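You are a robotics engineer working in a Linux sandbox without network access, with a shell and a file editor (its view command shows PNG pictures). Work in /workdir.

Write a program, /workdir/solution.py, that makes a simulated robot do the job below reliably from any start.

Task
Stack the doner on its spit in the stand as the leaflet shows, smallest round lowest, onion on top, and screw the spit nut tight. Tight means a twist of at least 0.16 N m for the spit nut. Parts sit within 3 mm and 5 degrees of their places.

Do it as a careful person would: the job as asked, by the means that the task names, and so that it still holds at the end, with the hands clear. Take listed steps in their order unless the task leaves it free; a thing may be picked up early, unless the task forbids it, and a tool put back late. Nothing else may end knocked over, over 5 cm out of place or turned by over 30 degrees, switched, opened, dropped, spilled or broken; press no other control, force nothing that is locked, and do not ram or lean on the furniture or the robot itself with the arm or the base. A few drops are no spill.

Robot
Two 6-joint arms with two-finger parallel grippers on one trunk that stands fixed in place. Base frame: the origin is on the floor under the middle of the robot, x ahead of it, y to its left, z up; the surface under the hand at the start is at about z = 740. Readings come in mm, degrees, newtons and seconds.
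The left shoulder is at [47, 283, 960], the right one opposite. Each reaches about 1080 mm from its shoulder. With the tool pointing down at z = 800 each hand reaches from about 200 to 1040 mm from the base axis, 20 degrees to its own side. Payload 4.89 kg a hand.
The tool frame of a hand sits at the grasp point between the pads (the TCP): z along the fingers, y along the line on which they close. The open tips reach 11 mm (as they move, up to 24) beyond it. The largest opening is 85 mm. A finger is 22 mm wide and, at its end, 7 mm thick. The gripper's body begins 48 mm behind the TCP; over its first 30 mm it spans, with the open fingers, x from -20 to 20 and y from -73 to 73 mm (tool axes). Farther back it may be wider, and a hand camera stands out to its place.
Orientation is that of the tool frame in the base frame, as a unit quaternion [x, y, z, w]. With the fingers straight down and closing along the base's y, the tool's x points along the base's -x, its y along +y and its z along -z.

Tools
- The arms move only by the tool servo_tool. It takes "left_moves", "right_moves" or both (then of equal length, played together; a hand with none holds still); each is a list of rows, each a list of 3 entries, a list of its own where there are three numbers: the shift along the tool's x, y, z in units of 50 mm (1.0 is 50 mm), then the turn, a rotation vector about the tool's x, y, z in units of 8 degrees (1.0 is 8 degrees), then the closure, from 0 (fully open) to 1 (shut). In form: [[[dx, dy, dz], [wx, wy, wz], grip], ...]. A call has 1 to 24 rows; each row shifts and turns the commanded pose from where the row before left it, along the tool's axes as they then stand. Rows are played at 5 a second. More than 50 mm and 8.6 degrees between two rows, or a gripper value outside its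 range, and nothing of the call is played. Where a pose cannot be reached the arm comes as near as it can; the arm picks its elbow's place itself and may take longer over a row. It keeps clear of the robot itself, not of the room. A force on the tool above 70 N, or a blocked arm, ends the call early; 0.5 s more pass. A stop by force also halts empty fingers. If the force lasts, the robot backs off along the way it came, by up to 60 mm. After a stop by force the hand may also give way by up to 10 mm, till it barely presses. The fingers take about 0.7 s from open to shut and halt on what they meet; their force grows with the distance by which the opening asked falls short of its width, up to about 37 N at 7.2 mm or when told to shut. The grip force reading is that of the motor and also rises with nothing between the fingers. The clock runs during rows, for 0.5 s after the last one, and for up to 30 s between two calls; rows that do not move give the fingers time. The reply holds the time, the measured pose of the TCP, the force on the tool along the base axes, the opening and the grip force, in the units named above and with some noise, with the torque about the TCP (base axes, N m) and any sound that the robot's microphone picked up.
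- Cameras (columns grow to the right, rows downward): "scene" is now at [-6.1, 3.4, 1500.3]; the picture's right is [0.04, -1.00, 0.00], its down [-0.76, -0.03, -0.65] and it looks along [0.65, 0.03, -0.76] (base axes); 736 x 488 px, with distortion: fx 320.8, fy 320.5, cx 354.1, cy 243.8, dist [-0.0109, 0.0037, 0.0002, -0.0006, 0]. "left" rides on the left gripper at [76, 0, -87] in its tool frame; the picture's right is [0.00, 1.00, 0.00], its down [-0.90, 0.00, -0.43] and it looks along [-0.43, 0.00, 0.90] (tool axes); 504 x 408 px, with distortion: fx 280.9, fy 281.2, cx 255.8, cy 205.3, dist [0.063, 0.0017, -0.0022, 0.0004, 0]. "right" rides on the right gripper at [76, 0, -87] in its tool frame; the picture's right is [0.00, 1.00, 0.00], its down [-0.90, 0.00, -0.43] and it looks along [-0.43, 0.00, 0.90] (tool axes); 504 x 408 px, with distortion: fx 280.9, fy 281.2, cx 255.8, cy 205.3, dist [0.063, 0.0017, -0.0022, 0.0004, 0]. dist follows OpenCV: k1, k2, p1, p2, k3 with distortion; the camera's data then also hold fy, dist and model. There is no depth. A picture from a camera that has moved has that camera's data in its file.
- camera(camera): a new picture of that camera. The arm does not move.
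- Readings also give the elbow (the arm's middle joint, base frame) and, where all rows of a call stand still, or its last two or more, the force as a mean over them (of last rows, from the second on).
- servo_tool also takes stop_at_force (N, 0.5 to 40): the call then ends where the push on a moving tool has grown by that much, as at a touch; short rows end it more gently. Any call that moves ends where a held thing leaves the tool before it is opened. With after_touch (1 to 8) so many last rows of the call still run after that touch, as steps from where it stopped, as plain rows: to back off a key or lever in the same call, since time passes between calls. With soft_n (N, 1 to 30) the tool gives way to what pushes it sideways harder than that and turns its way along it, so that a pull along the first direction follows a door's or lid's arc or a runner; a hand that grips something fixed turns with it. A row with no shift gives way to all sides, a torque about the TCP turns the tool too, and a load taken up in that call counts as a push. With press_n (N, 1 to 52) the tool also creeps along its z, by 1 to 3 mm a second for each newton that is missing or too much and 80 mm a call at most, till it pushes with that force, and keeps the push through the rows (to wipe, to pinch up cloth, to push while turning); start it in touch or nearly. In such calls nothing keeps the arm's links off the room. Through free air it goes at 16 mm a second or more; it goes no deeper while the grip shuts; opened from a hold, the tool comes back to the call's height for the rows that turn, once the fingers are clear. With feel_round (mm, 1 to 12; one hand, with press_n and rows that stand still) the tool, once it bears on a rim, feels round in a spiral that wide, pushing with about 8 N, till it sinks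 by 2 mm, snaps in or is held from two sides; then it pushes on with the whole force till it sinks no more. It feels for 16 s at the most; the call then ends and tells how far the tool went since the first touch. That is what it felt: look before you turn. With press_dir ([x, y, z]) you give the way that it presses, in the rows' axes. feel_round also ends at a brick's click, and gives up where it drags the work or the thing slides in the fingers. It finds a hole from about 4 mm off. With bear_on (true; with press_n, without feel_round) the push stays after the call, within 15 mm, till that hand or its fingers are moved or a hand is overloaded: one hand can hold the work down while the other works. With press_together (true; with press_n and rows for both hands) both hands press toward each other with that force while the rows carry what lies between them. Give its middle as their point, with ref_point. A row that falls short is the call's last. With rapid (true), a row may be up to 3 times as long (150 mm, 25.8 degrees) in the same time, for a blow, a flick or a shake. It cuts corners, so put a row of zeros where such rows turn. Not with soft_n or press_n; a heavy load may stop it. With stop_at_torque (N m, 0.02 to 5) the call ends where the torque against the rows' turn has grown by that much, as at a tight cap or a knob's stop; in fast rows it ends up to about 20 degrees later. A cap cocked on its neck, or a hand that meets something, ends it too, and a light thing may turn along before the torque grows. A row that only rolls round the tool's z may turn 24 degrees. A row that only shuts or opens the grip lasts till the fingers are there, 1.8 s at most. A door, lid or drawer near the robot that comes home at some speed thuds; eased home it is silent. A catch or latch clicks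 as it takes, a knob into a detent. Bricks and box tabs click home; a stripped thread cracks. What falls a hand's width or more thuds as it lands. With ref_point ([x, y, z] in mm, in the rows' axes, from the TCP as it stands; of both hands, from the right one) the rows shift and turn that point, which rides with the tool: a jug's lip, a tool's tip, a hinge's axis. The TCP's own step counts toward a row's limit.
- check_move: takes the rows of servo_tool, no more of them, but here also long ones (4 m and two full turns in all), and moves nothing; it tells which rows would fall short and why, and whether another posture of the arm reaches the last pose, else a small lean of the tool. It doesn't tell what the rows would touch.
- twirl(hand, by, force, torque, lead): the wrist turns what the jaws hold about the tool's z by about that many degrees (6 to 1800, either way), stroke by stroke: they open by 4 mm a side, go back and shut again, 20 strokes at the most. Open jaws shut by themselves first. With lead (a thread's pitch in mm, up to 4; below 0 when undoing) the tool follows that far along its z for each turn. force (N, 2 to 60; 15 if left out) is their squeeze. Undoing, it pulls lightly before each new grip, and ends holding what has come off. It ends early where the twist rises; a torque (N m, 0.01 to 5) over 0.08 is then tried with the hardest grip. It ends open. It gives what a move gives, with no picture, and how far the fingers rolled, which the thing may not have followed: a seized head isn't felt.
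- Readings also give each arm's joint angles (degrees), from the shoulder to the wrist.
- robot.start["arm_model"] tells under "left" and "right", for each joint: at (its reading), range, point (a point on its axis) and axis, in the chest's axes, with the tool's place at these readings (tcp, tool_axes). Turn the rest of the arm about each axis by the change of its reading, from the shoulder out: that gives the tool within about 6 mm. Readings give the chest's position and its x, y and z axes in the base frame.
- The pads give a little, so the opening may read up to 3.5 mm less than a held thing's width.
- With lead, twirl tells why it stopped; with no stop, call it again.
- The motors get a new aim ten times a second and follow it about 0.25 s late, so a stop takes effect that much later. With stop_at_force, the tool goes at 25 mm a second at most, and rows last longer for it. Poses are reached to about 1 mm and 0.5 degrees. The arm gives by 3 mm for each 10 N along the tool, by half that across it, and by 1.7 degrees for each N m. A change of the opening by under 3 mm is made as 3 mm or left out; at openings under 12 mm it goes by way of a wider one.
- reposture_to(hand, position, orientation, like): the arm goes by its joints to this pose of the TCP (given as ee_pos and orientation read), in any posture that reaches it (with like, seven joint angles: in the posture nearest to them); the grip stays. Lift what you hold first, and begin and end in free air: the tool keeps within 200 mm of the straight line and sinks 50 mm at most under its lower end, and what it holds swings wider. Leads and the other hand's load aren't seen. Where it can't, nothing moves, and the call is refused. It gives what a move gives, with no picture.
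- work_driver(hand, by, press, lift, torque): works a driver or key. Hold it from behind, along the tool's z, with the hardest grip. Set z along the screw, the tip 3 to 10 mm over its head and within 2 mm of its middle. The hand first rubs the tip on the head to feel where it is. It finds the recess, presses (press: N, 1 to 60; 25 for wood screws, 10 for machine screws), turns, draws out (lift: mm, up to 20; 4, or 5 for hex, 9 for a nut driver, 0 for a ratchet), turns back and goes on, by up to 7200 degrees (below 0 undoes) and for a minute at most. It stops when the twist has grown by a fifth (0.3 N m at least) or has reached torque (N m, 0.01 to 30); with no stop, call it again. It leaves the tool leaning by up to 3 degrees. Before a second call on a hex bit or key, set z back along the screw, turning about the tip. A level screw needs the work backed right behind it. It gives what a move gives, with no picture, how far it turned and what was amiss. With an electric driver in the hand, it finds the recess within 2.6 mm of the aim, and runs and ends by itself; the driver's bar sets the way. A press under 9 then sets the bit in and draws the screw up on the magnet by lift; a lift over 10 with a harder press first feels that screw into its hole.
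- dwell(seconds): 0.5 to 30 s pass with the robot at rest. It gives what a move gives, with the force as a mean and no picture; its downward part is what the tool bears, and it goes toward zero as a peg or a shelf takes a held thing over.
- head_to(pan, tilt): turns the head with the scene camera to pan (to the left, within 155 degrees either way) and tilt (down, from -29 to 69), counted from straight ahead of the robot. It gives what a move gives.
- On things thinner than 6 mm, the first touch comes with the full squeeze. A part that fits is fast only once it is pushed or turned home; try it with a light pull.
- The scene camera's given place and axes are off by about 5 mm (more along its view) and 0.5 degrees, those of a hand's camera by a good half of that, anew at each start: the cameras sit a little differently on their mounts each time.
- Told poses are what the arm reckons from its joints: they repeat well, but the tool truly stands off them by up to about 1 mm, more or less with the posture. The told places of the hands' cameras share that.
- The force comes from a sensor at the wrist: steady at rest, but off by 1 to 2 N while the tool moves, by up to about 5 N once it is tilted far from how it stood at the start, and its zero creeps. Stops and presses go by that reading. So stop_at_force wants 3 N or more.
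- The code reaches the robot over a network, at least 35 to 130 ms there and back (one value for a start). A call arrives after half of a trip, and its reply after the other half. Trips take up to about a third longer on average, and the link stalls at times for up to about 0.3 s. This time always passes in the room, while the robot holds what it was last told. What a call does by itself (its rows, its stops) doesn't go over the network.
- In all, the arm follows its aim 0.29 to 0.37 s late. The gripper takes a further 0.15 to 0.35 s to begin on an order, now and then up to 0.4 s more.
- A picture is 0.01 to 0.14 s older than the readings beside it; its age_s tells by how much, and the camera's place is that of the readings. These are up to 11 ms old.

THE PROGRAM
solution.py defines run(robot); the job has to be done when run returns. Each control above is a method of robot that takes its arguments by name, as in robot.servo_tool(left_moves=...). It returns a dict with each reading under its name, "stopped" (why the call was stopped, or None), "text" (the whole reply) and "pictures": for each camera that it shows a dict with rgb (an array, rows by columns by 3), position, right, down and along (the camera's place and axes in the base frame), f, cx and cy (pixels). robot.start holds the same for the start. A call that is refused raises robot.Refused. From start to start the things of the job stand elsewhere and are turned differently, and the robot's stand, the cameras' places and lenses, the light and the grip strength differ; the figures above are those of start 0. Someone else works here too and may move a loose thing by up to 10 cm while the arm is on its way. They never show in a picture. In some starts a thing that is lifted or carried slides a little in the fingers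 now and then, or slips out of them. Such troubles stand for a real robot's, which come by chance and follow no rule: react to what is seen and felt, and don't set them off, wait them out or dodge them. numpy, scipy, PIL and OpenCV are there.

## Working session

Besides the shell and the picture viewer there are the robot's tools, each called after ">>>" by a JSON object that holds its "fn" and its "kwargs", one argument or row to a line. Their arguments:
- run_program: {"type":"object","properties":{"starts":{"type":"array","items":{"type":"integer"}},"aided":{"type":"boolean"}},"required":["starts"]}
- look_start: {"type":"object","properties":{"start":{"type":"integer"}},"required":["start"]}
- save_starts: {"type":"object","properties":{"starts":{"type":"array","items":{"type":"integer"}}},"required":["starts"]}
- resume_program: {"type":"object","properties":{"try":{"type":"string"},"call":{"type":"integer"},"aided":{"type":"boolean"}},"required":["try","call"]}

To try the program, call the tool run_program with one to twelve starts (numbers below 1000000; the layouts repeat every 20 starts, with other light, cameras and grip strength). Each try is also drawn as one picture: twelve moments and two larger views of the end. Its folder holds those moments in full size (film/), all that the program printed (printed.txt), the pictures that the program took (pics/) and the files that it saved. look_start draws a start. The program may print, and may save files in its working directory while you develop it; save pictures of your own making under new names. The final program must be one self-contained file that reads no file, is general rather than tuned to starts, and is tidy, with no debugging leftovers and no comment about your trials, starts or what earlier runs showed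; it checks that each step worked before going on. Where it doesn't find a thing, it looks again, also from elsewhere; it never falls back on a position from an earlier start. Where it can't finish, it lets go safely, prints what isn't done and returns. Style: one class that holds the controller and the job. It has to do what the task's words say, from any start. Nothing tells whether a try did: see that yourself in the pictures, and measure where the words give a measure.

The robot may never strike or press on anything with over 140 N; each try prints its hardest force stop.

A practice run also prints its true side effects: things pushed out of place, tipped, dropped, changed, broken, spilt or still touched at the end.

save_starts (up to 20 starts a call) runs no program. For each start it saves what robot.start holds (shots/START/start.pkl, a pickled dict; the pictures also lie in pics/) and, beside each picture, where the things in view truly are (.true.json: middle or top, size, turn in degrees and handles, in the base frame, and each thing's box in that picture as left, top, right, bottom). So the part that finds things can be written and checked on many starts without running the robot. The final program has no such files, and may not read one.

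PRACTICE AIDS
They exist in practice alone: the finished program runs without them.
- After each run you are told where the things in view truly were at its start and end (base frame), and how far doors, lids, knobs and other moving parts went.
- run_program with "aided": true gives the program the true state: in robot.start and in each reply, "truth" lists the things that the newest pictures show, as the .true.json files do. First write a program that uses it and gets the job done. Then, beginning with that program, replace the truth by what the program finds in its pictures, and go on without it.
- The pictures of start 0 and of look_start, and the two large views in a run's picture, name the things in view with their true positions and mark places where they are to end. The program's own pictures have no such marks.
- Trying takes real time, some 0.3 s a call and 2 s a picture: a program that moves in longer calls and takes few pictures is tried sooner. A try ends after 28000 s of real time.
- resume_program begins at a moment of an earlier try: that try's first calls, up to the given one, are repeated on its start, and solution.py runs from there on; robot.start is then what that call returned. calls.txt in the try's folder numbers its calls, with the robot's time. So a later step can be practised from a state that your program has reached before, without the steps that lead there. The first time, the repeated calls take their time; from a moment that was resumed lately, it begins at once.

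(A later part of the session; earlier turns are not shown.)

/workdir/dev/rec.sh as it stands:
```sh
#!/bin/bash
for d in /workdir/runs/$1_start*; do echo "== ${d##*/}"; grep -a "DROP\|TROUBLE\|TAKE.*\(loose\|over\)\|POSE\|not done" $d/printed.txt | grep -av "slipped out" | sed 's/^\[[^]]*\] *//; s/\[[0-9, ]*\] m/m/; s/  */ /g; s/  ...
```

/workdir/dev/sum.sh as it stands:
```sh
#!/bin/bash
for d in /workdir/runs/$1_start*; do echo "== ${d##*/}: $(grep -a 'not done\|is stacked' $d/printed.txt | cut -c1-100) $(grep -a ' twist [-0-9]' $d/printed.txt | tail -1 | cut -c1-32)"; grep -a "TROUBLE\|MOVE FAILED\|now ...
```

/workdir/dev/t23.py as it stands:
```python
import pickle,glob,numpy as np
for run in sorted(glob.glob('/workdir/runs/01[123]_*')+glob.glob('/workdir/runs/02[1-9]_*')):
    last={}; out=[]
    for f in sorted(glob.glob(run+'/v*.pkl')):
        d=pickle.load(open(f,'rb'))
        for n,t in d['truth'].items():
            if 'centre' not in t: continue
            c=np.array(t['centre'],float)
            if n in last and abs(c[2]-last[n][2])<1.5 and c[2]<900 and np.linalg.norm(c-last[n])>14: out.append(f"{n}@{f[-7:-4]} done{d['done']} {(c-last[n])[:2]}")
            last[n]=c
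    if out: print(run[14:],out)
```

>>> {"fn": "run_program", "kwargs": {
  "starts": [22,29,38,20,24,34],
  "aided": true
}}

```text
start 22: the program ran to its end; ended at 864 s after 422 calls; force stops 0; side effects: none; picture: runs/024_start22/film.png
truly, at the start (base frame, mm): doner spit middle [522.0, -100.0, 768.0], turned 96.0 degrees; spit plate middle [652.0, 107.0, 795.0], turned 6.0 degrees; small lamb round middle [639.0, 230.0, 789.0], turned 6.0 degrees; small chicken round middle [704.0, -398.0, 795.0], turned 6.0 degrees; medium lamb round middle [691.0, -275.0, 801.0], turned 6.0 degrees; medium chicken round middle [633.0, 292.0, 807.0], turned 6.0 degrees; large lamb round middle [645.0, 169.0, 813.0], turned 6.0 degrees; large chicken round middle [698.0, -337.0, 819.0], turned 6.0 degrees; cored onion half middle [691.0, -472.0, 753.0], turned 89.0 degrees; spit nut middle [563.0, -318.0, 754.0], turned 164.0 degrees
truly, at the end (base frame, mm): spit plate middle [700.0, -73.0, 806.0], turned -94.0 degrees; small lamb round middle [700.0, -73.0, 819.0], turned -104.0 degrees; small chicken round middle [700.0, -74.0, 841.0], turned -26.0 degrees; medium lamb round middle [699.0, -74.0, 863.0], turned -25.0 degrees; medium chicken round middle [700.0, -73.0, 885.0], turned -74.0 degrees; large lamb round middle [699.0, -73.0, 907.0], turned -60.0 degrees; large chicken round middle [700.0, -73.0, 929.0], turned -2.0 degrees; cored onion half middle [700.0, -73.0, 953.0], turned -86.0 degrees; spit nut middle [700.0, -73.0, 982.0], turned -27.0 degrees
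                                                                                                                                                                                                                                                                                                                                                                                                                                                                                                                                                                                                                                                                                                                                                                                                                                                                                                                                                                                                                                                                                                                                                                                                                                                                                                                                                                                                                                                                                                                                                                                                                                                                                                                                                                                                                                                                                                                                                                                                                                                                                                                                                                                                                                                                                                                                                                                                                                                                                                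                                                                                                  |

start 29: the program ran to its end; ended at 829 s after 418 calls; force stops 0; side effects: none; picture: runs/024_start29/film.png
truly, at the start (base frame, mm): doner spit middle [575.0, 63.0, 768.0], turned 95.0 degrees; spit plate middle [709.0, 267.0, 795.0], turned 5.0 degrees; small lamb round middle [699.0, 391.0, 789.0], turned 5.0 degrees; small chicken round middle [750.0, -239.0, 795.0], turned 5.0 degrees; medium lamb round middle [740.0, -116.0, 801.0], turned 5.0 degrees; medium chicken round middle [694.0, 452.0, 807.0], turned 5.0 degrees; large lamb round middle [704.0, 329.0, 813.0], turned 5.0 degrees; large chicken round middle [745.0, -177.0, 819.0], turned 5.0 degrees; cored onion half middle [678.0, -39.0, 753.0], turned 21.0 degrees; spit nut middle [647.0, -281.0, 754.0], turned 159.0 degrees
truly, at the end (base frame, mm): spit plate middle [754.0, 86.0, 806.0], turned -95.0 degrees; small lamb round middle [755.0, 87.0, 819.0], turned -101.0 degrees; small chicken round middle [753.0, 86.0, 841.0], turned -61.0 degrees; medium lamb round middle [753.0, 86.0, 863.0], turned -27.0 degrees; medium chicken round middle [753.0, 85.0, 885.0], turned -77.0 degrees; large lamb round middle [752.0, 86.0, 907.0], turned -62.0 degrees; large chicken round middle [753.0, 86.0, 929.0], turned -2.0 degrees; cored onion half middle [754.0, 85.0, 953.0], turned -12.0 degrees; spit nut middle [754.0, 86.0, 982.0], turned 76.0 degrees
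                                                                                                                                                                                                                                                                                                                                                                                                                                                                                                                                                                                                                                                                                                                                                                                                                                                                                                                                                                                                                                                                                                                                                                                                                                                                                                                                                                                                                                                                                                                                                                                                                                                                                                                                                                                                                                                                                                                                                                                                                                                                                                                                                                                                                                                                                                                                                                                                                                                                                                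                                                                                                  |

start 38: the program ran to its end; ended at 797 s after 409 calls; force stops 0; side effects: none; picture: runs/024_start38/film.png
truly, at the start (base frame, mm): doner spit middle [516.0, 19.0, 768.0], turned 93.0 degrees; spit plate middle [656.0, 219.0, 795.0], turned 3.0 degrees; small lamb round middle [650.0, 343.0, 789.0], turned 3.0 degrees; small chicken round middle [682.0, -288.0, 795.0], turned 3.0 degrees; medium lamb round middle [675.0, -164.0, 801.0], turned 3.0 degrees; medium chicken round middle [646.0, 405.0, 807.0], turned 3.0 degrees; large lamb round middle [653.0, 281.0, 813.0], turned 3.0 degrees; large chicken round middle [679.0, -226.0, 819.0], turned 3.0 degrees; cored onion half middle [576.0, -404.0, 753.0], turned 99.0 degrees; spit nut middle [657.0, -82.0, 754.0], turned 107.0 degrees
truly, at the end (base frame, mm): spit plate middle [695.0, 37.0, 806.0], turned -94.0 degrees; small lamb round middle [695.0, 37.0, 819.0], turned -103.0 degrees; small chicken round middle [695.0, 36.0, 841.0], turned -24.0 degrees; medium lamb round middle [694.0, 36.0, 863.0], turned -27.0 degrees; medium chicken round middle [694.0, 37.0, 885.0], turned -73.0 degrees; large lamb round middle [693.0, 37.0, 907.0], turned -62.0 degrees; large chicken round middle [695.0, 38.0, 929.0], turned -5.0 degrees; cored onion half middle [695.0, 36.0, 953.0], turned 9.0 degrees; spit nut middle [695.0, 37.0, 982.0], turned 97.0 degrees
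                                                                                                                                                                                                                                                                                                                                                                                                                                                                                                                                                                                                                                                                                                                                                                                                                                                                                                                                                                                                                                                                                                                                                                                                                                                                                                                                                                                                                                                                                                                                                                                                                                                                                                                                                                                                                                                                                                                                                                                                                                                                                                                                                                                                                                                                                                                                                                                                                                                                                                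                                                                                                  |

start 20: the program ran to its end; ended at 834 s after 420 calls; force stops 0; side effects: none; picture: runs/024_start20/film.png
truly, at the start (base frame, mm): doner spit middle [517.0, -25.0, 768.0], turned 86.0 degrees; spit plate middle [681.0, 157.0, 795.0], turned -4.0 degrees; small lamb round middle [689.0, 281.0, 789.0], turned -4.0 degrees; small chicken round middle [644.0, -350.0, 795.0], turned -4.0 degrees; medium lamb round middle [653.0, -226.0, 801.0], turned -4.0 degrees; medium chicken round middle [694.0, 342.0, 807.0], turned -4.0 degrees; large lamb round middle [685.0, 219.0, 813.0], turned -4.0 degrees; large chicken round middle [648.0, -288.0, 819.0], turned -4.0 degrees; cored onion half middle [494.0, -298.0, 753.0], turned 0.0 degrees; spit nut middle [683.0, -137.0, 754.0], turned -92.0 degrees; leaflet middle [909.0, -159.0, 873.0], turned -82.0 degrees
truly, at the end (base frame, mm): spit plate middle [697.0, -29.0, 806.0], turned -103.0 degrees; small lamb round middle [696.0, -29.0, 819.0], turned -115.0 degrees; small chicken round middle [696.0, -30.0, 841.0], turned -33.0 degrees; medium lamb round middle [696.0, -29.0, 863.0], turned -35.0 degrees; medium chicken round middle [696.0, -28.0, 885.0], turned -84.0 degrees; large lamb round middle [696.0, -29.0, 907.0], turned -71.0 degrees; large chicken round middle [698.0, -28.0, 929.0], turned -13.0 degrees; cored onion half middle [697.0, -29.0, 953.0], turned 96.0 degrees; spit nut middle [697.0, -29.0, 982.0], turned -54.0 degrees
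                                                                                                                                                                                                                                                                                                                                                                                                                                                                                                                                                                                                                                                                                                                                                                                                                                                                                                                                                                                                                                                                                                                                                                                                                                                                                                                                                                                                                                                                                                                                                                                                                                                                                                                                                                                                                                                                                                                                                                                                                                                                                                                                                                                                                                                                                                                                                                                                                                                                                                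                                                                                                  |

start 24: the program ran to its end; ended at 871 s after 443 calls; force stops 0; side effects: none; picture: runs/024_start24/film.png
truly, at the start (base frame, mm): doner spit middle [510.0, -27.0, 768.0], turned 84.0 degrees; spit plate middle [680.0, 149.0, 795.0], turned -6.0 degrees; small lamb round middle [694.0, 272.0, 789.0], turned -6.0 degrees; small chicken round middle [625.0, -356.0, 795.0], turned -6.0 degrees; medium lamb round middle [639.0, -233.0, 801.0], turned -6.0 degrees; medium chicken round middle [700.0, 334.0, 807.0], turned -6.0 degrees; large lamb round middle [687.0, 210.0, 813.0], turned -6.0 degrees; large chicken round middle [632.0, -295.0, 819.0], turned -6.0 degrees; cored onion half middle [613.0, -165.0, 753.0], turned -159.0 degrees; spit nut middle [495.0, -260.0, 754.0], turned 120.0 degrees
truly, at the end (base frame, mm): spit plate middle [690.0, -37.0, 806.0], turned -104.0 degrees; small lamb round middle [691.0, -37.0, 819.0], turned -112.0 degrees; small chicken round middle [690.0, -39.0, 841.0], turned -49.0 degrees; medium lamb round middle [690.0, -38.0, 863.0], turned -36.0 degrees; medium chicken round middle [690.0, -37.0, 885.0], turned -84.0 degrees; large lamb round middle [689.0, -37.0, 907.0], turned -74.0 degrees; large chicken round middle [689.0, -37.0, 929.0], turned -15.0 degrees; cored onion half middle [690.0, -37.0, 953.0], turned -127.0 degrees; spit nut middle [690.0, -37.0, 982.0], turned -53.0 degrees
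                                                                                                                                                                                                                                                                                                                                                                                                                                                                                                                                                                                                                                                                                                                                                                                                                                                                                                                                                                                                                                                                                                                                                                                                                                                                                                                                                                                                                                                                                                                                                                                                                                                                                                                                                                                                                                                                                                                                                                                                                                                                                                                                                                                                                                                                                                                                                                                                                                                                                                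                                                                                                  |

start 34: the program ran to its end; ended at 790 s after 414 calls; force stops 0; side effects: none; picture: runs/024_start34/film.png
truly, at the start (base frame, mm): doner spit middle [584.0, -205.0, 768.0], turned 85.0 degrees; spit plate middle [749.0, -24.0, 795.0], turned -5.0 degrees; small lamb round middle [758.0, 99.0, 789.0], turned -5.0 degrees; small chicken round middle [708.0, -531.0, 795.0], turned -5.0 degrees; medium lamb round middle [718.0, -407.0, 801.0], turned -5.0 degrees; medium chicken round middle [763.0, 161.0, 807.0], turned -5.0 degrees; large lamb round middle [753.0, 37.0, 813.0], turned -5.0 degrees; large chicken round middle [713.0, -469.0, 819.0], turned -5.0 degrees; cored onion half middle [731.0, -337.0, 753.0], turned 103.0 degrees; spit nut middle [870.0, -282.0, 754.0], turned 167.0 degrees
truly, at the end (base frame, mm): spit plate middle [764.0, -211.0, 806.0], turned -104.0 degrees; small lamb round middle [764.0, -210.0, 819.0], turned -112.0 degrees; small chicken round middle [764.0, -211.0, 841.0], turned -33.0 degrees; medium lamb round middle [763.0, -211.0, 863.0], turned -36.0 degrees; medium chicken round middle [764.0, -211.0, 885.0], turned -82.0 degrees; large lamb round middle [763.0, -210.0, 907.0], turned -71.0 degrees; large chicken round middle [763.0, -210.0, 929.0], turned -13.0 degrees; cored onion half middle [764.0, -210.0, 953.0], turned 115.0 degrees; spit nut middle [764.0, -210.0, 982.0], turned -103.0 degrees
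                                                                                                                                                                                                                                                                                                                                                                                                                                                                                                                                                                                                                                                                                                                                                                                                                                                                                                                                                                                                                                                                                                                                                                                                                                                                                                                                                                                                                                                                                                                                                                                                                                                                                                                                                                                                                                                                                                                                                                                                                                                                                                                                                                                                                                                                                                                                                                                                                                                                                                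                                                                                                  |
```

```bash
cd /workdir && dev/sum.sh 024 150 | sed 's/  */ /g'; dev/rec.sh 024; sed -i 's/01\[123\]_/024_/; s/+glob.glob(.*02\[1-9\]_\*.)//' dev/t23.py; python3 dev/t23.py
```

```text
== 024_start20: the doner is stacked and the nut is tight [ 818.0 1596] twist 0.28 [0.
[ 105.6 114] TROUBLE RuntimeError the spit is not where it was ['install', 'fetch', 'pick_loose']
[ 155.7 158] TROUBLE RuntimeError the spit is not where it was ['install', 'fetch', 'pick_loose']
== 024_start22: the doner is stacked and the nut is tight [ 848.0 1641] twist 0.27 [0.
[ 110.4 113] TROUBLE RuntimeError the spit is not where it was ['install', 'fetch', 'pick_loose']
[ 160.8 157] TROUBLE RuntimeError the spit is not where it was ['install', 'fetch', 'pick_loose']
== 024_start24: the doner is stacked and the nut is tight [ 854.7 1787] twist 1.08 [-0
[ 140.2 144] TROUBLE Refused it found no way there; nothing moved ['install', 'fetch', 'pick_from_slot', 'watch']
[ 256.2 278] left pick_from_slot [651.5, 277.3, 983.4] F [-0.4, 1.2, -0.4] T [-0.02, -0.07, -0.19] w 16.4 0.1 stopped in row 7 (left hand): the h
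[ 256.2 278] SOUND [1.0, 0.0, -0.0001], [0.0, 1.0, 0.0], [0.0001, 0.0, 1.0]] head pan, tilt: [0.1, 49.0] heard: thud stopped in row 7 (left hand): t
[ 256.2 278] MOVE FAILED pick_from_slot fetch [ 651.78 276.78 1040. ] [651.5, 277.3, 983.4] [-2.5, 9.1, 0.0, 118.0, 21.9, -81.7, -2.2] allow a tu
stopped in row 7 (left hand): the held thing left the tool; the commanded pose is now the measured one
[ 256.2 278] TROUBLE RuntimeError the small lamb round slipped out of the fingers ['install', 'fetch', 'pick_from_slot', 'move']
== 024_start29: the doner is stacked and the nut is tight [ 807.7 1650] twist 0.32 [-3
[ 304.9 384] right pick_from_slot [694.9, -120.1, 1006.2] F [1.9, 1.0, 0.3] T [-0.04, 0.14, -0.15] w 14.8 0.0 stopped in row 7 (right hand): the 
[ 304.9 384] SOUND xes: [[1.0, 0.0, 0.0], [0.0, 1.0, 0.0], [0.0, 0.0, 1.0]] head pan, tilt: [8.7, 45.8] heard: thud stopped in row 7 (right hand): t
[ 304.9 384] MOVE FAILED pick_from_slot fetch [ 695.11 -119.86 1040. ] [694.9, -120.1, 1006.2] [18.7, 23.0, 0.0, 90.0, -2.3, -102.8, 6.2] oints all
stopped in row 7 (right hand): the held thing left the tool; the commanded pose is now the measured one
[ 304.9 384] TROUBLE RuntimeError the medium lamb round slipped out of the fingers ['install', 'fetch', 'pick_from_slot', 'move']
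== 024_start34: the doner is stacked and the nut is tight [ 773.2 1629] twist 0.28 [-0
[ 106.5 107] TROUBLE RuntimeError the spit is not where it was ['install', 'fetch', 'pick_loose']
== 024_start38: the doner is stacked and the nut is tight [ 781.1 1636] twist 0.57 [-0
== 024_start20
TROUBLE RuntimeError the spit is not where it was ['install', 'fetch', 'pick_loose']
POSE spit m0.75 [-182. -9. 26.] lean 90 err [-1.58 0.31 -1.52] tilt 90
TROUBLE RuntimeError the spit is not where it was ['install', 'fetch', 'pick_loose']
POSE spit m0.71 [-182. -9. 27.] lean 90 err [-1.32 -0.08 -1.48] tilt 90
TAKE right spit pick_loose gap 28 lean 30 w 12 True
== 024_start22
TROUBLE RuntimeError the spit is not where it was ['install', 'fetch', 'pick_loose']
POSE spit m0.72 [-182. -9. 26.] lean 90 err [-1.3 -0.45 -1.74] tilt 90
TROUBLE RuntimeError the spit is not where it was ['install', 'fetch', 'pick_loose']
POSE spit m0.72 [-179. -9. 26.] lean 90 err [ 1.5 0.06 -1.92] tilt 90
TAKE right spit pick_loose gap 27 lean 30 w 12 True
== 024_start24
TROUBLE Refused it found no way there; nothing moved ['install', 'fetch', 'pick_from_slot', 'watch']
POSE plate m0.74 [-31. 184. 55.] lean 90 err [-0.58 0.12 -0.05] tilt 90
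POSE small lamb m0.89 [-34. 309. 50.] lean 90 err [-1.22 0.3 0.14] tilt 90
== 024_start29
== 024_start34
TROUBLE RuntimeError the spit is not where it was ['install', 'fetch', 'pick_loose']
POSE spit m0.74 [-182. -9. 26.] lean 90 err [-1.34 -0.34 -1.65] tilt 90
TAKE right spit pick_loose gap 27 lean 30 w 12 True
== 024_start38
```

```bash
cd /workdir/dev; ls; wc -l p1.py p2.py p3.py dbg.py; cat build.sh; cat p1.py
```

```text
base.py
build.sh
cal1.py
cal2.py
cases.py
clear.py
dbg.py
dry.py
dry2.py
dry3.py
ed.py
fit.py
loc.py
loc2.py
m1.py
m2.py
m3.py
m4.py
m5.py
mont.py
off.py
p1.bak12
p1.bak13
p1.bak21
p1.py
p2.bak12
p2.bak13
p2.bak21
p2.py
p3.bak12
p3.bak13
p3.bak21
p3.py
rec.sh
sum.sh
t1.py
t10.py
t11.py
t12.py
t13.py
t2.py
t20.py
t21.py
t22.py
t23.py
t24.py
t3.py
t4.py
t5.py
t6.py
t7.py
t8.py
t9.py
vis.py
z.py
  605 p1.py
  333 p2.py
  501 p3.py
  131 dbg.py
 1570 total
#!/bin/bash
cd /workdir/dev
if [ "$1" = final ]; then cat p1.py p2.py p3.py > ../solution.py; else cat p1.py p2.py p3.py dbg.py > ../solution.py; fi
python3 -m py_compile ../solution.py && wc -l ../solution.py
"""Stacks a doner on its spit as the leaflet shows and screws the spit nut tight.

Lengths are in mm, angles in degrees, forces in N. The stand's frame has its origin on the table
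under the socket. A part's own z axis points up once it is on the spit.
"""
from functools import lru_cache
from itertools import product
from types import SimpleNamespace

import cv2
import numpy as np
from scipy.optimize import least_squares
from scipy.spatial.transform import Rotation

SIDE = {"left": 1, "right": -1}
OTHER = {"left": "right", "right": "left"}
X, Y, Z = np.eye(3)
DOWN = np.diag([-1.0, 1.0, -1.0])
OPEN = 85.0
CAMERA_AT = np.array([76.0, 0.0, -87.0])
CAMERA_ALONG = np.array([-0.43, 0.0, 0.903])
CAMERA_BODY = np.array([(x, y, z) for x in (40, 102) for y in (-24, 24) for z in (-125, -75)], float)
SHOULDER = np.array([60.0, 420.0, 960.0])
UPPER_ARM, FOREARM, WRIST_ASIDE, WRIST_LINK, WRIST_BEHIND = 425.0, 392.0, 134.0, 100.0, 242.0
TRUNK = (np.array([0, 0, 975.0]), np.eye(3), (130, 330, 125))

TABLE = 740.0
TRAVEL = 300.0              # heights from here on count from the table
STAND_HALF, STAND_TOP = 79.4, 6.0
SOCKET_TOP, SOCKET_FLOOR = 48.0, 8.0
SPIT_LENGTH, COLLAR = 234.0, (48.0, 56.0)
SPIT_TIP = SOCKET_FLOOR + SPIT_LENGTH
SPIT_ON_REST, NUT_ON_TIP, NUT_DOWN = 28.0, 250.7, 241.7
RACK_FLOOR, RACK_WALL, SLOT_PITCH = 5.0, 42.0, 62.0
# Each round: its radius, how far in from the rim it is gripped, and the pitch of the fingers in the rack.
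ROUNDS = (("small lamb", 44, 2, 75), ("small chicken", 50, 2, 75), ("medium lamb", 56, 6, 65),
          ("medium chicken", 62, 8, 60), ("large lamb", 68, 12, 45), ("large chicken", 74, 12, 45))
HUES = {"lamb": (-12, 17, 0.36), "chicken": (20, 44, 0.36),     # from, to, least saturation
        "onion": (-80, -12, 0.13), "brass": (25, 60, 0.45)}
# Points of the stand's frame at which one hand may pass a part to the other.
MEETINGS = ((-150, 0, 220), (-150, 0, 300), (-110, 130, 270), (-110, -130, 270), (-70, 0, 340), (-210, 0, 260))
THREAD_PITCH, TWIST = 1.5, 0.27
ATTEMPTS = 7


def turn(vector):
    return Rotation.from_rotvec(np.asarray(vector, float), degrees=True).as_matrix()


def turn_vector(matrix):
    return Rotation.from_matrix(matrix).as_rotvec(degrees=True)


def unit(vector):
    return vector / (np.linalg.norm(vector, axis=-1, keepdims=True) + 1e-12)


def swing(a, b):
    """The shortest turn that takes direction a to direction b."""
    axis = np.cross(a, b)
    return turn(unit(axis) * np.degrees(np.arctan2(np.linalg.norm(axis), a @ b)))


def step_between(start, goal):
    """The shift and the turn from one (position, axes) pose to another, in the axes of the first."""
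    return (goal[0] - start[0]) @ start[1], turn_vector(start[1].T @ goal[1])


def lean(axis):
    return np.degrees(np.arccos(np.clip(axis[2], -1, 1)))


def frames_along(directions):
    """Axes whose z points along each of the directions."""
    first = unit(np.cross(directions, (0.36, 0.48, 0.8)))
    return np.stack([first, np.cross(directions, first), directions], -1)


def tool_axes(closing, fingers):
    return np.c_[np.cross(closing, fingers), closing, fingers]


def square(size):
    return np.ones((int(size) | 1,) * 2, np.uint8)


def box(low, high):
    return np.array([[x, y, z] for x in (low[0], high[0]) for y in (low[1], high[1])
                     for z in (low[2], high[2])], float)


def lathe(*profile):
    a = np.linspace(0, 2 * np.pi, 72, endpoint=False)
    return np.concatenate([np.c_[r * np.cos(a), r * np.sin(a), np.full(len(a), z)] for r, z in profile])


def grid(*spans):
    """All combinations of offsets, each span given as (reach, step) or 0."""
    axes = [np.arange(-s[0], s[0] + 1e-6, s[1]) if s else [0.0] for s in spans]
    return np.stack(np.meshgrid(*axes, indexing="ij"), -1).reshape(-1, len(spans))


def make_part(name, colour, solids, radius, height, width, **more):
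    """A part as convex solids about its middle. The fingers meet it at its width and close as far as squeeze.
    Marks are rings that show on its faces, and foot is a ring of another colour on its underside. Trust tells how
    true its outline is, and up to the height sunk something hides it. Match is 0 while its place is not known."""
    random, shapes = np.random.default_rng(0), solids[:1] * 2 + solids
    a, b = np.concatenate([random.choice(solid, (120 // len(shapes), 2)) for solid in shapes]).transpose(1, 0, 2)
    points = a + random.uniform(0, 1, (len(a), 1)) ** (1 if height > 2 * radius else 3) * (b - a)
    usual = dict(squeeze=0.0, hole=0.0, marks=[], foot=None, trust=1.0, sunk=-10.0,
                 at=None, axes=np.eye(3), match=0.0, slot=None, grasp=None, in_hand=None)
    return SimpleNamespace(name=name, colour=colour, solids=solids, radius=radius, height=height, width=width,
                           size=max(radius, height / 2), points=points, **{**usual, **more})


def make_disc(name, colour, solid, radius, height, hole, **more):
    marks = [lathe((hole, side * height / 2)) for side in (-1, 1)]
    return make_part(name, colour, [solid], radius, height, height, hole=hole, marks=marks, **more)


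def placed(part, at, axes, **changes):
    """A copy of a part at another place."""
    return SimpleNamespace(**{**vars(part), "at": np.array(at, float), "axes": axes, **changes})


def make_parts():
    """The parts in the leaflet's order."""
    bar = np.r_[box((-4.5, -4.5, 0), (4.5, 4.5, 208)), box((-6, -6, 1.5), (6, 6, 202))]
    collar = lathe((18, COLLAR[0]), (18, COLLAR[1]))
    thread = lathe((4.8, 208), (4.8, 232.5), (3.5, SPIT_LENGTH))
    spit = make_part("spit", None, [s - Z * SPIT_LENGTH / 2 for s in (bar, collar, thread)], 18, SPIT_LENGTH, 12)
    plate = make_disc("plate", None, lathe((49.7, -2), (49.7, 2)), 50, 4, 8.9, bite=4, pitch=70)
    rounds = [make_disc(name + " round", name.split()[1], lathe((r - 3, -10), (r - 1, -8), (r - 1, 8), (r - 3, 10)),
                        r, 22, 10.7, bite=bite, pitch=pitch, trust=0.15, squeeze=16.5 - (r - 44) / 10)
              for name, r, bite, pitch in ROUNDS]
    dome = lathe((26, -13), (26.4, -6), (25.4, 1), (20.9, 8), (14.8, 12.4))
    onion = make_part("onion", "onion", [dome], 27, 26, 54, squeeze=48, trust=0.6, foot=("grey", lathe((22, -13))),
                      marks=[lathe(ring) for ring in ((14.9, 12.4), (9.2, 12.4), (9.2, -13))])
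    lobes = np.radians([a + b for a in range(0, 360, 60) for b in (-7, 0, 7)])
    edge = (21.1, -5.4), (21.1, 8.8), (19, 12)
    knob = np.array([[r * np.cos(a), r * np.sin(a), z] for a in lobes for r, z in edge])
    nut = make_part("nut", "black", [knob, lathe((14, -13.7), (14, -5.4))], 21, 27.4, 42,
                    foot=("brass", lathe((10, -13.7))))
    return [spit, plate, *rounds, onion, nut]


def option(cost, at, axes, opening, run=0, **more):
    """A pose that a hand might take with its fingers that far open, coming from at + run, to shut to a width."""
    more.setdefault("width", opening)
    return SimpleNamespace(cost=cost, at=at, axes=axes, opening=opening, run=run * np.ones(3), **more)


def finger_solids(width):
    """The gripper's fingers and palm at an opening, as convex solids in the tool frame."""
    angle = np.arcsin((width / 2 - 5.7) / 57.5)
    drop, crank = 57.5 * np.cos(angle) - 77.5, np.radians(40) - angle
    knuckle = (37 + 31.7 * np.cos(crank - 0.12), -83.5 + 31.7 * np.sin(crank - 0.12))
    half = width / 2
    pad = [(11, half, drop + 44.5), (11, half + 7.5, drop + 44.5), (11, half + 15, drop + 14),
           (11, half + 15, drop), (11, half, drop)]
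    link = [(14, half + 2, drop + 6), (14, half + 31, drop - 2), (14, *knuckle), (19, 8, -72)]
    solids = [box((-17, -38, -90), (17, 38, -48))]
    for shape in (pad, link):
        for side in (-1, 1):
            solids.append(np.array([(s * x, side * y, z) for x, y, z in shape for s in (-1, 1)]))
    return solids


def hand_boxes(at, axes, width):
    """A gripper with its camera and its wrist as obstacles."""
    spans = [(solid.min(0), solid.max(0)) for solid in finger_solids(width) + [CAMERA_BODY]]
    return [(at + axes @ (low + high) / 2, axes, (high - low) / 2) for low, high in spans] + \
           [(at - 190 * axes[:, 2], axes, (48, 100))]


@lru_cache
def hand_points(width):
    """Points on a gripper, its camera and its wrist in the tool frame, each with a radius."""
    solids = finger_solids(width) + [CAMERA_BODY]
    points = np.unique(np.concatenate([(s[:, None] + s).reshape(-1, 3) / 2 for s in solids]).round(), axis=0)
    return np.r_[np.c_[points, np.zeros(len(points))], [(0, 0, -z, 43) for z in range(115, 240, 15)]]


def arm_at(hand, flipped, at, axes):
    """The degrees that the arm's joints have left at a pose of the tool, and balls that cover wrist and forearm."""
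    side = SIDE[hand]
    shoulder = SHOULDER * (1, side, 1)
    wrist = at - WRIST_BEHIND * axes[:, 2] - shoulder
    bearing = np.arctan2(wrist[1], wrist[0]) + side * np.arcsin(min(1, WRIST_ASIDE / np.hypot(*wrist[:2])))
    ahead, across = np.array([np.cos(bearing), np.sin(bearing), 0]), np.array([-np.sin(bearing), np.cos(bearing), 0])
    link = unit(np.cross(axes[:, 2], across)) * (-1 if flipped else 1)
    joint = wrist - WRIST_LINK * link
    out, up = joint @ ahead, joint[2]
    elbow = np.arccos(np.clip((out ** 2 + up ** 2 - UPPER_ARM ** 2 - FOREARM ** 2) / (2 * UPPER_ARM * FOREARM), -1, 1))
    lift = np.arctan2(out, up) - np.arctan2(FOREARM * np.sin(elbow), UPPER_ARM + FOREARM * np.cos(elbow))
    bend = (np.degrees(lift + elbow - np.arctan2(link @ ahead, link[2])) + 166.5) % 360 - 76.5
    swivel, roll = np.degrees(np.arccos(np.clip([abs(axes[:, 2] @ across), -link @ axes[:, 0]], -1, 1)))
    slack = min(np.degrees(elbow) / 2 - 1, 160 - np.degrees(elbow), bend + 66, 273 - bend, swivel - 10, 175 - roll)
    end = joint + side * WRIST_ASIDE * across
    forearm = unit(UPPER_ARM * (np.sin(lift) * ahead + np.cos(lift) * Z) - end)
    balls = [wrist + 20 * link, wrist - 40 * link, joint - 20 * side * across, (joint + end) / 2,
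             *(end + np.outer(np.arange(0, FOREARM, 65), forearm))]
    return slack, np.c_[balls + shoulder, np.full(len(balls), 50.0)]


def distance(points, obstacle):
    """From points to a box of three half sizes or a cylinder of two, given with its middle and axes."""
    at, axes, half = obstacle
    local = np.abs((points - at) @ axes)
    if len(half) == 2:
        local = np.stack([np.hypot(local[..., 0], local[..., 1]), local[..., 2]], -1)
    beyond = local - half
    return np.linalg.norm(np.maximum(beyond, 0), axis=-1) + np.minimum(beyond.max(-1), 0)


class DonerJob:
    def __init__(self, robot):
        self.robot = robot
        self.now = robot.start
        self.aim = {hand: self.pose(hand) for hand in SIDE}
        self.opening = dict.fromkeys(SIDE, OPEN)
        self.flipped = dict.fromkeys(SIDE, False)
        self.held = dict.fromkeys(SIDE)
        self.mount = {camera: np.zeros(6) for camera in ("scene", *SIDE)}
        self.white = {camera: np.ones(3) for camera in self.mount}
        self.parts = make_parts()
        self.spit, self.plate, *self.rounds, self.onion, self.nut = self.parts
        self.done = []
        self.origin, self.yaw = np.array([0, 0, TABLE]), 0.0
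        self.fixtures = []
        self.balanced = set()
        self.way_back = dict.fromkeys(SIDE)
        self.failures = 0
        self.random = np.random.default_rng(0)

    # ------------------------------------------------------------------ moving

    def pose(self, hand):
        return (np.array(self.now[hand + "_ee_pos"], float),
                Rotation.from_quat(self.now[hand + "_orientation"]).as_matrix())

    def at(self, x, y, z):
        """A point of the stand's frame in the base frame."""
        return self.origin + turn(Z * self.yaw) @ np.array([x, y, z], float)

    def in_stand_frame(self, point):
        return (point - self.origin) @ turn(Z * self.yaw)

    def nearer_hand(self, point):
        return "left" if self.in_stand_frame(point)[1] > 40 else "right"

    def tool(self, heading, pitch, roll=0):
        """Fingers pitched up from straight down toward a heading of the stand's frame."""
        return turn(Z * (self.yaw + heading)) @ turn(-Y * pitch) @ DOWN @ turn(Z * roll)

    def play(self, hand, rows, **options):
        """Plays (shift, turn) rows and keeps track of the commanded pose. Tells whether they were stopped."""
        closure = float(np.clip(1 - self.opening[hand] / OPEN, 0, 1))
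        for first in range(0, len(rows), 24):
            batch = rows[first:first + 24]
            moves = [[(shift / 50).tolist(), (spin / 8).tolist(), closure] for shift, spin in batch]
            self.now = self.robot.servo_tool(**{hand + "_moves": moves}, **options)
            at, axes = self.aim[hand]
            for shift, spin in batch:
                at, axes = at + axes @ shift, axes @ turn(spin)
            true_at, true_axes = self.pose(hand)
            trust = 1.0 if self.now["stopped"] or np.linalg.norm(true_at - at) > 6 else 0.25
            self.aim[hand] = (at + trust * (true_at - at), axes @ turn(trust * turn_vector(axes.T @ true_axes)))
            if self.held[hand] and not self.holds(hand):
                part, self.held[hand] = self.held[hand], None
                part.at = true_at + true_axes @ part.in_hand[0]
                raise RuntimeError(f"the {part.name} slipped out of the fingers")
            if self.now["stopped"]:
                return True
        return False

    def rest(self, hand, rows=1):
        self.play(hand, [(np.zeros(3), np.zeros(3))] * rows)

    def path(self, hand, start, goal, step=45):
        """The straight line between two (position, axes) poses in rows, never winding the wrist past its stop."""
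        home = self.tool(0, 60, 180) if self.flipped[hand] else self.tool(0, 0)

        def split(at, axes):
            tilt = swing(home[:, 2], axes[:, 2])
            return np.r_[at, turn_vector(tilt), turn_vector((tilt @ home).T @ axes)[2]]

        shift, spin = np.linalg.norm(step_between(start, goal), axis=1)
        least, ends = int(max(shift / step, spin / 8.4)), (split(*start), split(*goal))
        for count in range(least + 2, least + 60):
            poses = [(c[:3], turn(c[3:6]) @ home @ turn(Z * c[6])) for c in np.linspace(*ends, count)]
< truncated lines 357-406 >
...and travels clear of everything, set aside if that is out of reach."""
        top = np.r_[at[:2], max(at[2], TABLE + TRAVEL)]
        tops = top + sorted(grid((195, 15), (195, 15), 0), key=np.linalg.norm)
        return next((point for point in tops if self.slack(hand, point, axes) > 4), top), axes

    def rise(self, hand):
        return self.above(hand, *self.aim[hand])

    def travel(self, hand, at, axes, **options):
        """Goes up, across and down to a pose."""
        self.move(hand, self.rise(hand), self.above(hand, at, axes), (at, axes), **options)

    def descend(self, hand, at, axes, force):
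        """Goes up and across, and feels its way down to a pose. Tells whether it met something."""
        self.move(hand, self.rise(hand), self.above(hand, at, axes))
        return self.move(hand, (at, axes), settle=True, stop_at_force=force)

    def park(self, hand):
        at, axes = self.waiting_pose(hand, self.flipped[hand])
        if np.linalg.norm(at - self.aim[hand][0]) > 3:
            self.move(hand, self.rise(hand), (at, axes))

    def set_wrist(self, hand, flipped):
        """Flipped, the wrist rides above the tool, so that the tool can be level just over the table."""
        if self.flipped[hand] != flipped:
            self.park(hand)
            at, axes = self.waiting_pose(hand, flipped)
            like = list(self.now[hand + "_joint angles"])
            like[4:] = (-10, -90, 0) if flipped else (100, 90, 0)
            self.now = self.robot.reposture_to(hand=hand, position=at.tolist(), like=like,
                                               orientation=Rotation.from_matrix(axes).as_quat().tolist())
            self.aim[hand] = self.pose(hand)
            self.flipped[hand] = self.now[hand + "_joint angles"][5] < 0
            if self.flipped[hand] != flipped:
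                raise RuntimeError(f"the {hand} wrist did not turn over")

    # ------------------------------------------------------------------ seeing

    def look(self, camera):
        return self.make_view(camera, self.robot.camera(camera=camera)["pictures"][camera])

    def viewpoint(self, hand, target, heading, pitch, roll, distance):
        """The pose that has the target in the middle of the picture, drawn toward the shoulder if out of reach."""
        for k in range(12):
            axes = self.tool(heading - 4 * k * SIDE[hand], pitch + 3 * k, roll)
            at = target - axes @ (CAMERA_AT + (distance + 12 * k) * CAMERA_ALONG)
            if self.slack(hand, at, axes) > 8:
                break
        return at, axes

    def look_at(self, hand, target, *attitude):
        self.move(hand, self.viewpoint(hand, target, *attitude), settle=True)
        return self.look(hand)

    def make_view(self, camera, shot):
        view = SimpleNamespace(
            camera=camera, rgb=cv2.GaussianBlur((shot["rgb"] * self.white[camera]).astype(np.float32), (0, 0), 0.7),
            told=(np.array(shot["position"], float), np.array([shot["right"], shot["down"], shot["along"]], float)),
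            focal=np.array([shot["f"], shot.get("fy", shot["f"])]), centre=np.array([shot["cx"], shot["cy"]]),
            dist=np.array(shot.get("dist", np.zeros(5)), float), masks={})
        self.remount(view, self.mount[camera])
        view.hidden = np.zeros(view.rgb.shape[:2], np.uint8)
        for hand in SIDE:
            at, axes = self.pose(hand)
            solids = finger_solids(self.now[hand + "_width"])
            if hand != camera:
                solids += [lathe((42, -80), (42, -290)), CAMERA_BODY]
            for solid in solids:
                points = solid @ axes.T + at
                if ((points - view.at) @ view.axes[2]).min() > 5:
                    view.hidden |= self.paint(view, [points])
        view.hidden = cv2.dilate(view.hidden, square(5))
        view.hidden[[0, 1, 2, -3, -2, -1]] = view.hidden[:, [0, 1, 2, -3, -2, -1]] = 1
        return view

    @staticmethod
    def remount(view, mount):
        """Corrects the camera's told place by a shift and a turn in its own axes."""
        view.at, view.axes = view.told[0] + mount[:3] @ view.told[1], turn(mount[3:]).T @ view.told[1]

    @staticmethod
    def project(view, points):
        c = (points - view.at) @ view.axes.T
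        x, y = np.moveaxis(c[..., :2] / np.maximum(c[..., 2:], 1), -1, 0)
        k1, k2, p1, p2, k3 = view.dist
        r = np.minimum(x * x + y * y, 3)
        return np.stack([x * k + 2 * p1 * x * y + p2 * (r + 2 * x * x),
                         y * k + p1 * (r + 2 * y * y) + 2 * p2 * x * y], -1) * view.focal + view.centre

    @staticmethod
    def on_level(view, pixels, height):
        """Where the rays of these pixels meet the level at that height over the table."""
        ideal = (np.array(pixels, float).reshape(-1, 1, 2) - view.centre) / view.focal
        ideal = cv2.undistortPoints(ideal, np.eye(3), view.dist).reshape(-1, 2)
        rays = np.c_[ideal, np.ones(len(ideal))] @ view.axes
        return view.at + rays * ((TABLE + height - view.at[2]) / np.minimum(rays[:, 2:], -1e-3))

    @staticmethod
    def sample(image, pixels, outside=0):
        rows, columns = image.shape[:2]
        u, v = np.moveaxis(np.rint(pixels).astype(int), -1, 0)
        values = image[np.clip(v, 0, rows - 1), np.clip(u, 0, columns - 1)]
        values[(u < 0) | (u >= columns) | (v < 0) | (v >= rows)] = outside
        return values

    def paint(self, view, solids):
        """The pixels that convex solids, given in the base frame, cover."""
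        image = np.zeros(view.rgb.shape[:2], np.uint8)
        for points in solids:
            pixels = np.clip(self.project(view, points), -2000, 2000).astype(np.float32)
            cv2.fillConvexPoly(image, np.rint(cv2.convexHull(pixels) * 16).astype(np.int32), 1, shift=4)
        return image

    def cover(self, view, part):
        return self.paint(view, [solid @ part.axes.T + part.at for solid in part.solids])

    @staticmethod
    def mask(view, colour):
        """The pixels of a colour: that of a part, green for the table or grey for metal and paper."""
        if colour not in view.masks:
            hue, saturation, value = cv2.split(cv2.cvtColor(view.rgb, cv2.COLOR_RGB2HSV))
            green = (hue > 75) & (hue < 170) & (saturation > 0.15)
            light = np.median(value[green]) if green.any() else value.mean()
            if colour == "green":
                found = green
            elif colour == "grey":
                found = ~green & (saturation < 0.3) & (value > 0.6 * light)
            elif colour == "black":
                found = (saturation < 0.4) & (value < np.where(green, 0.5, 0.6) * light)
            else:
                low, high, least = HUES[colour]
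                found = ((hue - low) % 360 < high - low) & (saturation > least) & (value > 0.2 * light)
            view.masks[colour] = cv2.morphologyEx(found.astype(np.uint8), cv2.MORPH_CLOSE, square(3))
        return view.masks[colour]

    def outline(self, view, part, marks=False):
        """Visible points of a part's outline: in its own frame, as pixels, their outward normals and their weights."""
        found = []
        facing = unit(view.at - part.at) @ part.axes[:, 2]
        marks = [ring for ring in part.marks if marks and facing * np.sign(ring[0, 2]) > 0.4]
        for index, solid in enumerate(part.solids + marks):
            world = solid @ part.axes.T + part.at
            c = (world - view.at) @ view.axes.T
            ideal = (1000 * c[:, :2] / np.maximum(c[:, 2:], 1)).astype(np.float32)
            ring = cv2.convexHull(ideal, returnPoints=False)[:, 0]
            start, side = solid[ring], solid[np.roll(ring, -1)] - solid[ring]
            corners = self.project(view, world[ring])
            lengths = np.clip(np.linalg.norm(np.roll(corners, -1, 0) - corners, axis=1), 1e-6, 600)
            ends = np.r_[0, np.cumsum(lengths)]
            along = np.arange(0, ends[-1], 2.0)
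            k = np.searchsorted(ends, along, "right") - 1
            points = start[k] + side[k] * ((along - ends[k]) / lengths[k])[:, None]
            pixels = self.project(view, points @ part.axes.T + part.at)
            ahead = unit(self.project(view, (points + 0.01 * side[k]) @ part.axes.T + part.at) - pixels)
            hidden = view.hidden
            if index < len(part.solids) > 1:
                hidden = hidden | self.paint(view, [s @ part.axes.T + part.at for s in part.solids if s is not solid])
            keep = (self.sample(hidden, pixels, 1) == 0) & (points @ part.axes[2] + part.at[2] > TABLE + part.sunk)
            weights = np.full(keep.sum(), part.trust if index < len(part.solids) else 1.0)
            found.append((points[keep], pixels[keep], np.c_[ahead[:, 1], -ahead[:, 0]][keep], weights))
        return [np.concatenate(column) for column in zip(*found)]

    @staticmethod
    def edges(view, pixels, normals, reach):
        """For each pixel, the offset along its normal to the clearest edge nearby, and that edge's strength."""
        if not len(pixels):
            return np.zeros(0), np.zeros(0)
        offsets = np.arange(-reach - 2, reach + 2.01, 0.5)
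        taps = (pixels[:, None] + offsets[:, None] * normals[:, None]).astype(np.float32)
        profile = cv2.remap(view.rgb, taps[..., 0], taps[..., 1], cv2.INTER_LINEAR, borderMode=cv2.BORDER_REPLICATE)
        slope, offsets = np.linalg.norm(profile[:, :-4] - profile[:, 4:], axis=2), offsets[2:-2]
        k = np.argmax((slope * np.exp(-0.5 * (offsets / (1.2 * reach)) ** 2))[:, 2:-2], 1) + 2
        each = np.arange(len(k))
        k += (slope[each, k + 1] > slope[each, k]).astype(int) - (slope[each, k - 1] > slope[each, k])
        a, b, c = slope[each, k - 1], slope[each, k], slope[each, k + 1]
        return offsets[k] + 0.5 * np.clip((a - c) / (2 * np.minimum(a - 2 * b + c, -1e-6)), -1, 1), b

    def sweep(self, views, part, frame, offsets):
        """Moves the part to the best of many offsets (shift and turn, in the frame's axes). Gives its score."""
        ats = part.at + offsets[:, :3] @ frame.T
        turns = Rotation.from_rotvec(offsets[:, 3:] @ frame.T, degrees=True).as_matrix() @ part.axes
        score, total = np.zeros(len(offsets)), 1e-6
        for view in views:
            points, _, normals, _ = (column[::2] for column in self.outline(view, part))
            weights = 1 / (np.abs(normals @ normals.T) ** 8).sum(1) ** 0.7
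            pixels = self.project(view, points @ turns.transpose(0, 2, 1) + ats[:, None])
            inner, outer = pixels - 1.5 * normals, pixels + 1.5 * normals
            contrast = np.linalg.norm(self.sample(view.rgb, inner) - self.sample(view.rgb, outer), axis=2)
            gain = np.minimum(contrast / 25, 1)
            if part.colour:
                mask = self.mask(view, part.colour)
                gain = (gain + self.sample(mask, inner - 2 * normals) + 1 - self.sample(mask, outer)) / 3
            score += np.where(self.sample(view.hidden, pixels, 1), 0.5 if part.colour else 0.3, gain) @ weights
            total += weights.sum()
        best = np.argmax(score)
        part.at, part.axes = ats[best], turns[best]
        return score[best] / total

    def match_edges(self, view, part, reach, bias=0.0):
        """Pairs the part's outline with the nearest clear edges. Also tells which points are on theirs already."""
        points, pixels, normals, weights = self.outline(view, part, marks=True)
        offset, strength = self.edges(view, pixels + bias, normals, reach)
        goal, clear = pixels + bias + offset[:, None] * normals, strength > 6
        return (view, points, goal, normals, weights * clear), clear & (abs(offset) < 1.5 / weights ** 0.3)

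    def gaps(self, match, at, axes, bias=0.0):
        view, points, goal, normals, weights = match
        gaps = ((self.project(view, points @ axes.T + at) + bias - goal) * normals).sum(1)
        return 0.5 * np.arcsinh(weights * gaps / 0.5)

    def fit(self, views, part, frame, freedom):
        """Fits the part's outline to the edges. Freedom is the likely error in shift and turn along the frame's
        axes; of several pictures each may be off by a pixel. Gives the share of the outline that lies on an edge."""
        at, axes, doubt = part.at, part.axes, 0.7 if len(views) > 1 else 0.0

        def place(values):
            offset = values[:6] * freedom
            part.at, part.axes = at + frame @ offset[:3], turn(frame @ offset[3:]) @ axes
            return doubt * values[6:].reshape(-1, 2)

        def misses(values):
            return np.concatenate([self.gaps(match, part.at, part.axes, bias)
                                   for bias, match in zip(place(values), matches)] + [values])

        values = np.zeros(6 + 2 * len(views))
        for reach in (4, 3, 2.5, 2.5):
            biases = place(values)
            matches, close = zip(*(self.match_edges(view, part, reach, bias) for view, bias in zip(views, biases)))
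            values = least_squares(misses, values, max_nfev=12).x
        place(values)
        close = np.concatenate(close)
        return close.sum() / max(len(close), 20)

    @staticmethod
    def blobs(view, mask, least):
        """Each patch of a mask as its pixels and their middle."""
        mask = cv2.morphologyEx(mask & (1 - view.hidden), cv2.MORPH_OPEN, square(3))
        count, labels, stats, middles = cv2.connectedComponentsWithStats(mask)
        return [(labels == i, middles[i]) for i in range(1, count) if stats[i, cv2.CC_STAT_AREA] >= least]

    def overlap(self, view, part, blob):
        cover = (cv2.erode(self.cover(view, part), square(3)) > 0) & (view.hidden == 0)
        return (cover & blob).sum() / max((cover | blob).sum(), 1)

    def find_slab(self, view, middle, reach, size, margin, angles):
        """Finds a grey rectangle with green table all round it. Gives its score, middle and turn."""
        cell = 4.0
        spots = grid((reach, cell), (reach, cell), 0).reshape(int(2 * reach / cell) + 1, -1, 3)
        inner = tuple(int(s / cell) | 1 for s in size[::-1])
        gap, outer = (tuple(n + 2 * int(m / cell) for n in inner) for m in (margin, margin + 12))
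        best = (-1.0, middle, 0.0)
        for angle in angles:
            points = spots @ turn(Z * angle).T + middle
            pixels = self.project(view, points)
            grey, green = (self.sample(self.mask(view, c) & (1 - view.hidden), pixels).astype(np.float32)
                           for c in ("grey", "green"))
            ring = cv2.boxFilter(green, -1, outer, normalize=False) - cv2.boxFilter(green, -1, gap, normalize=False)
            score = cv2.blur(grey, inner) * (ring / (np.prod(outer) - np.prod(gap))) ** 2
            score = cv2.GaussianBlur(score, (0, 0), 1)
            peak = np.unravel_index(np.argmax(score), score.shape)
            if score[peak] > best[0]:
                best = (float(score[peak]), points[peak], float(angle))
        return best
```

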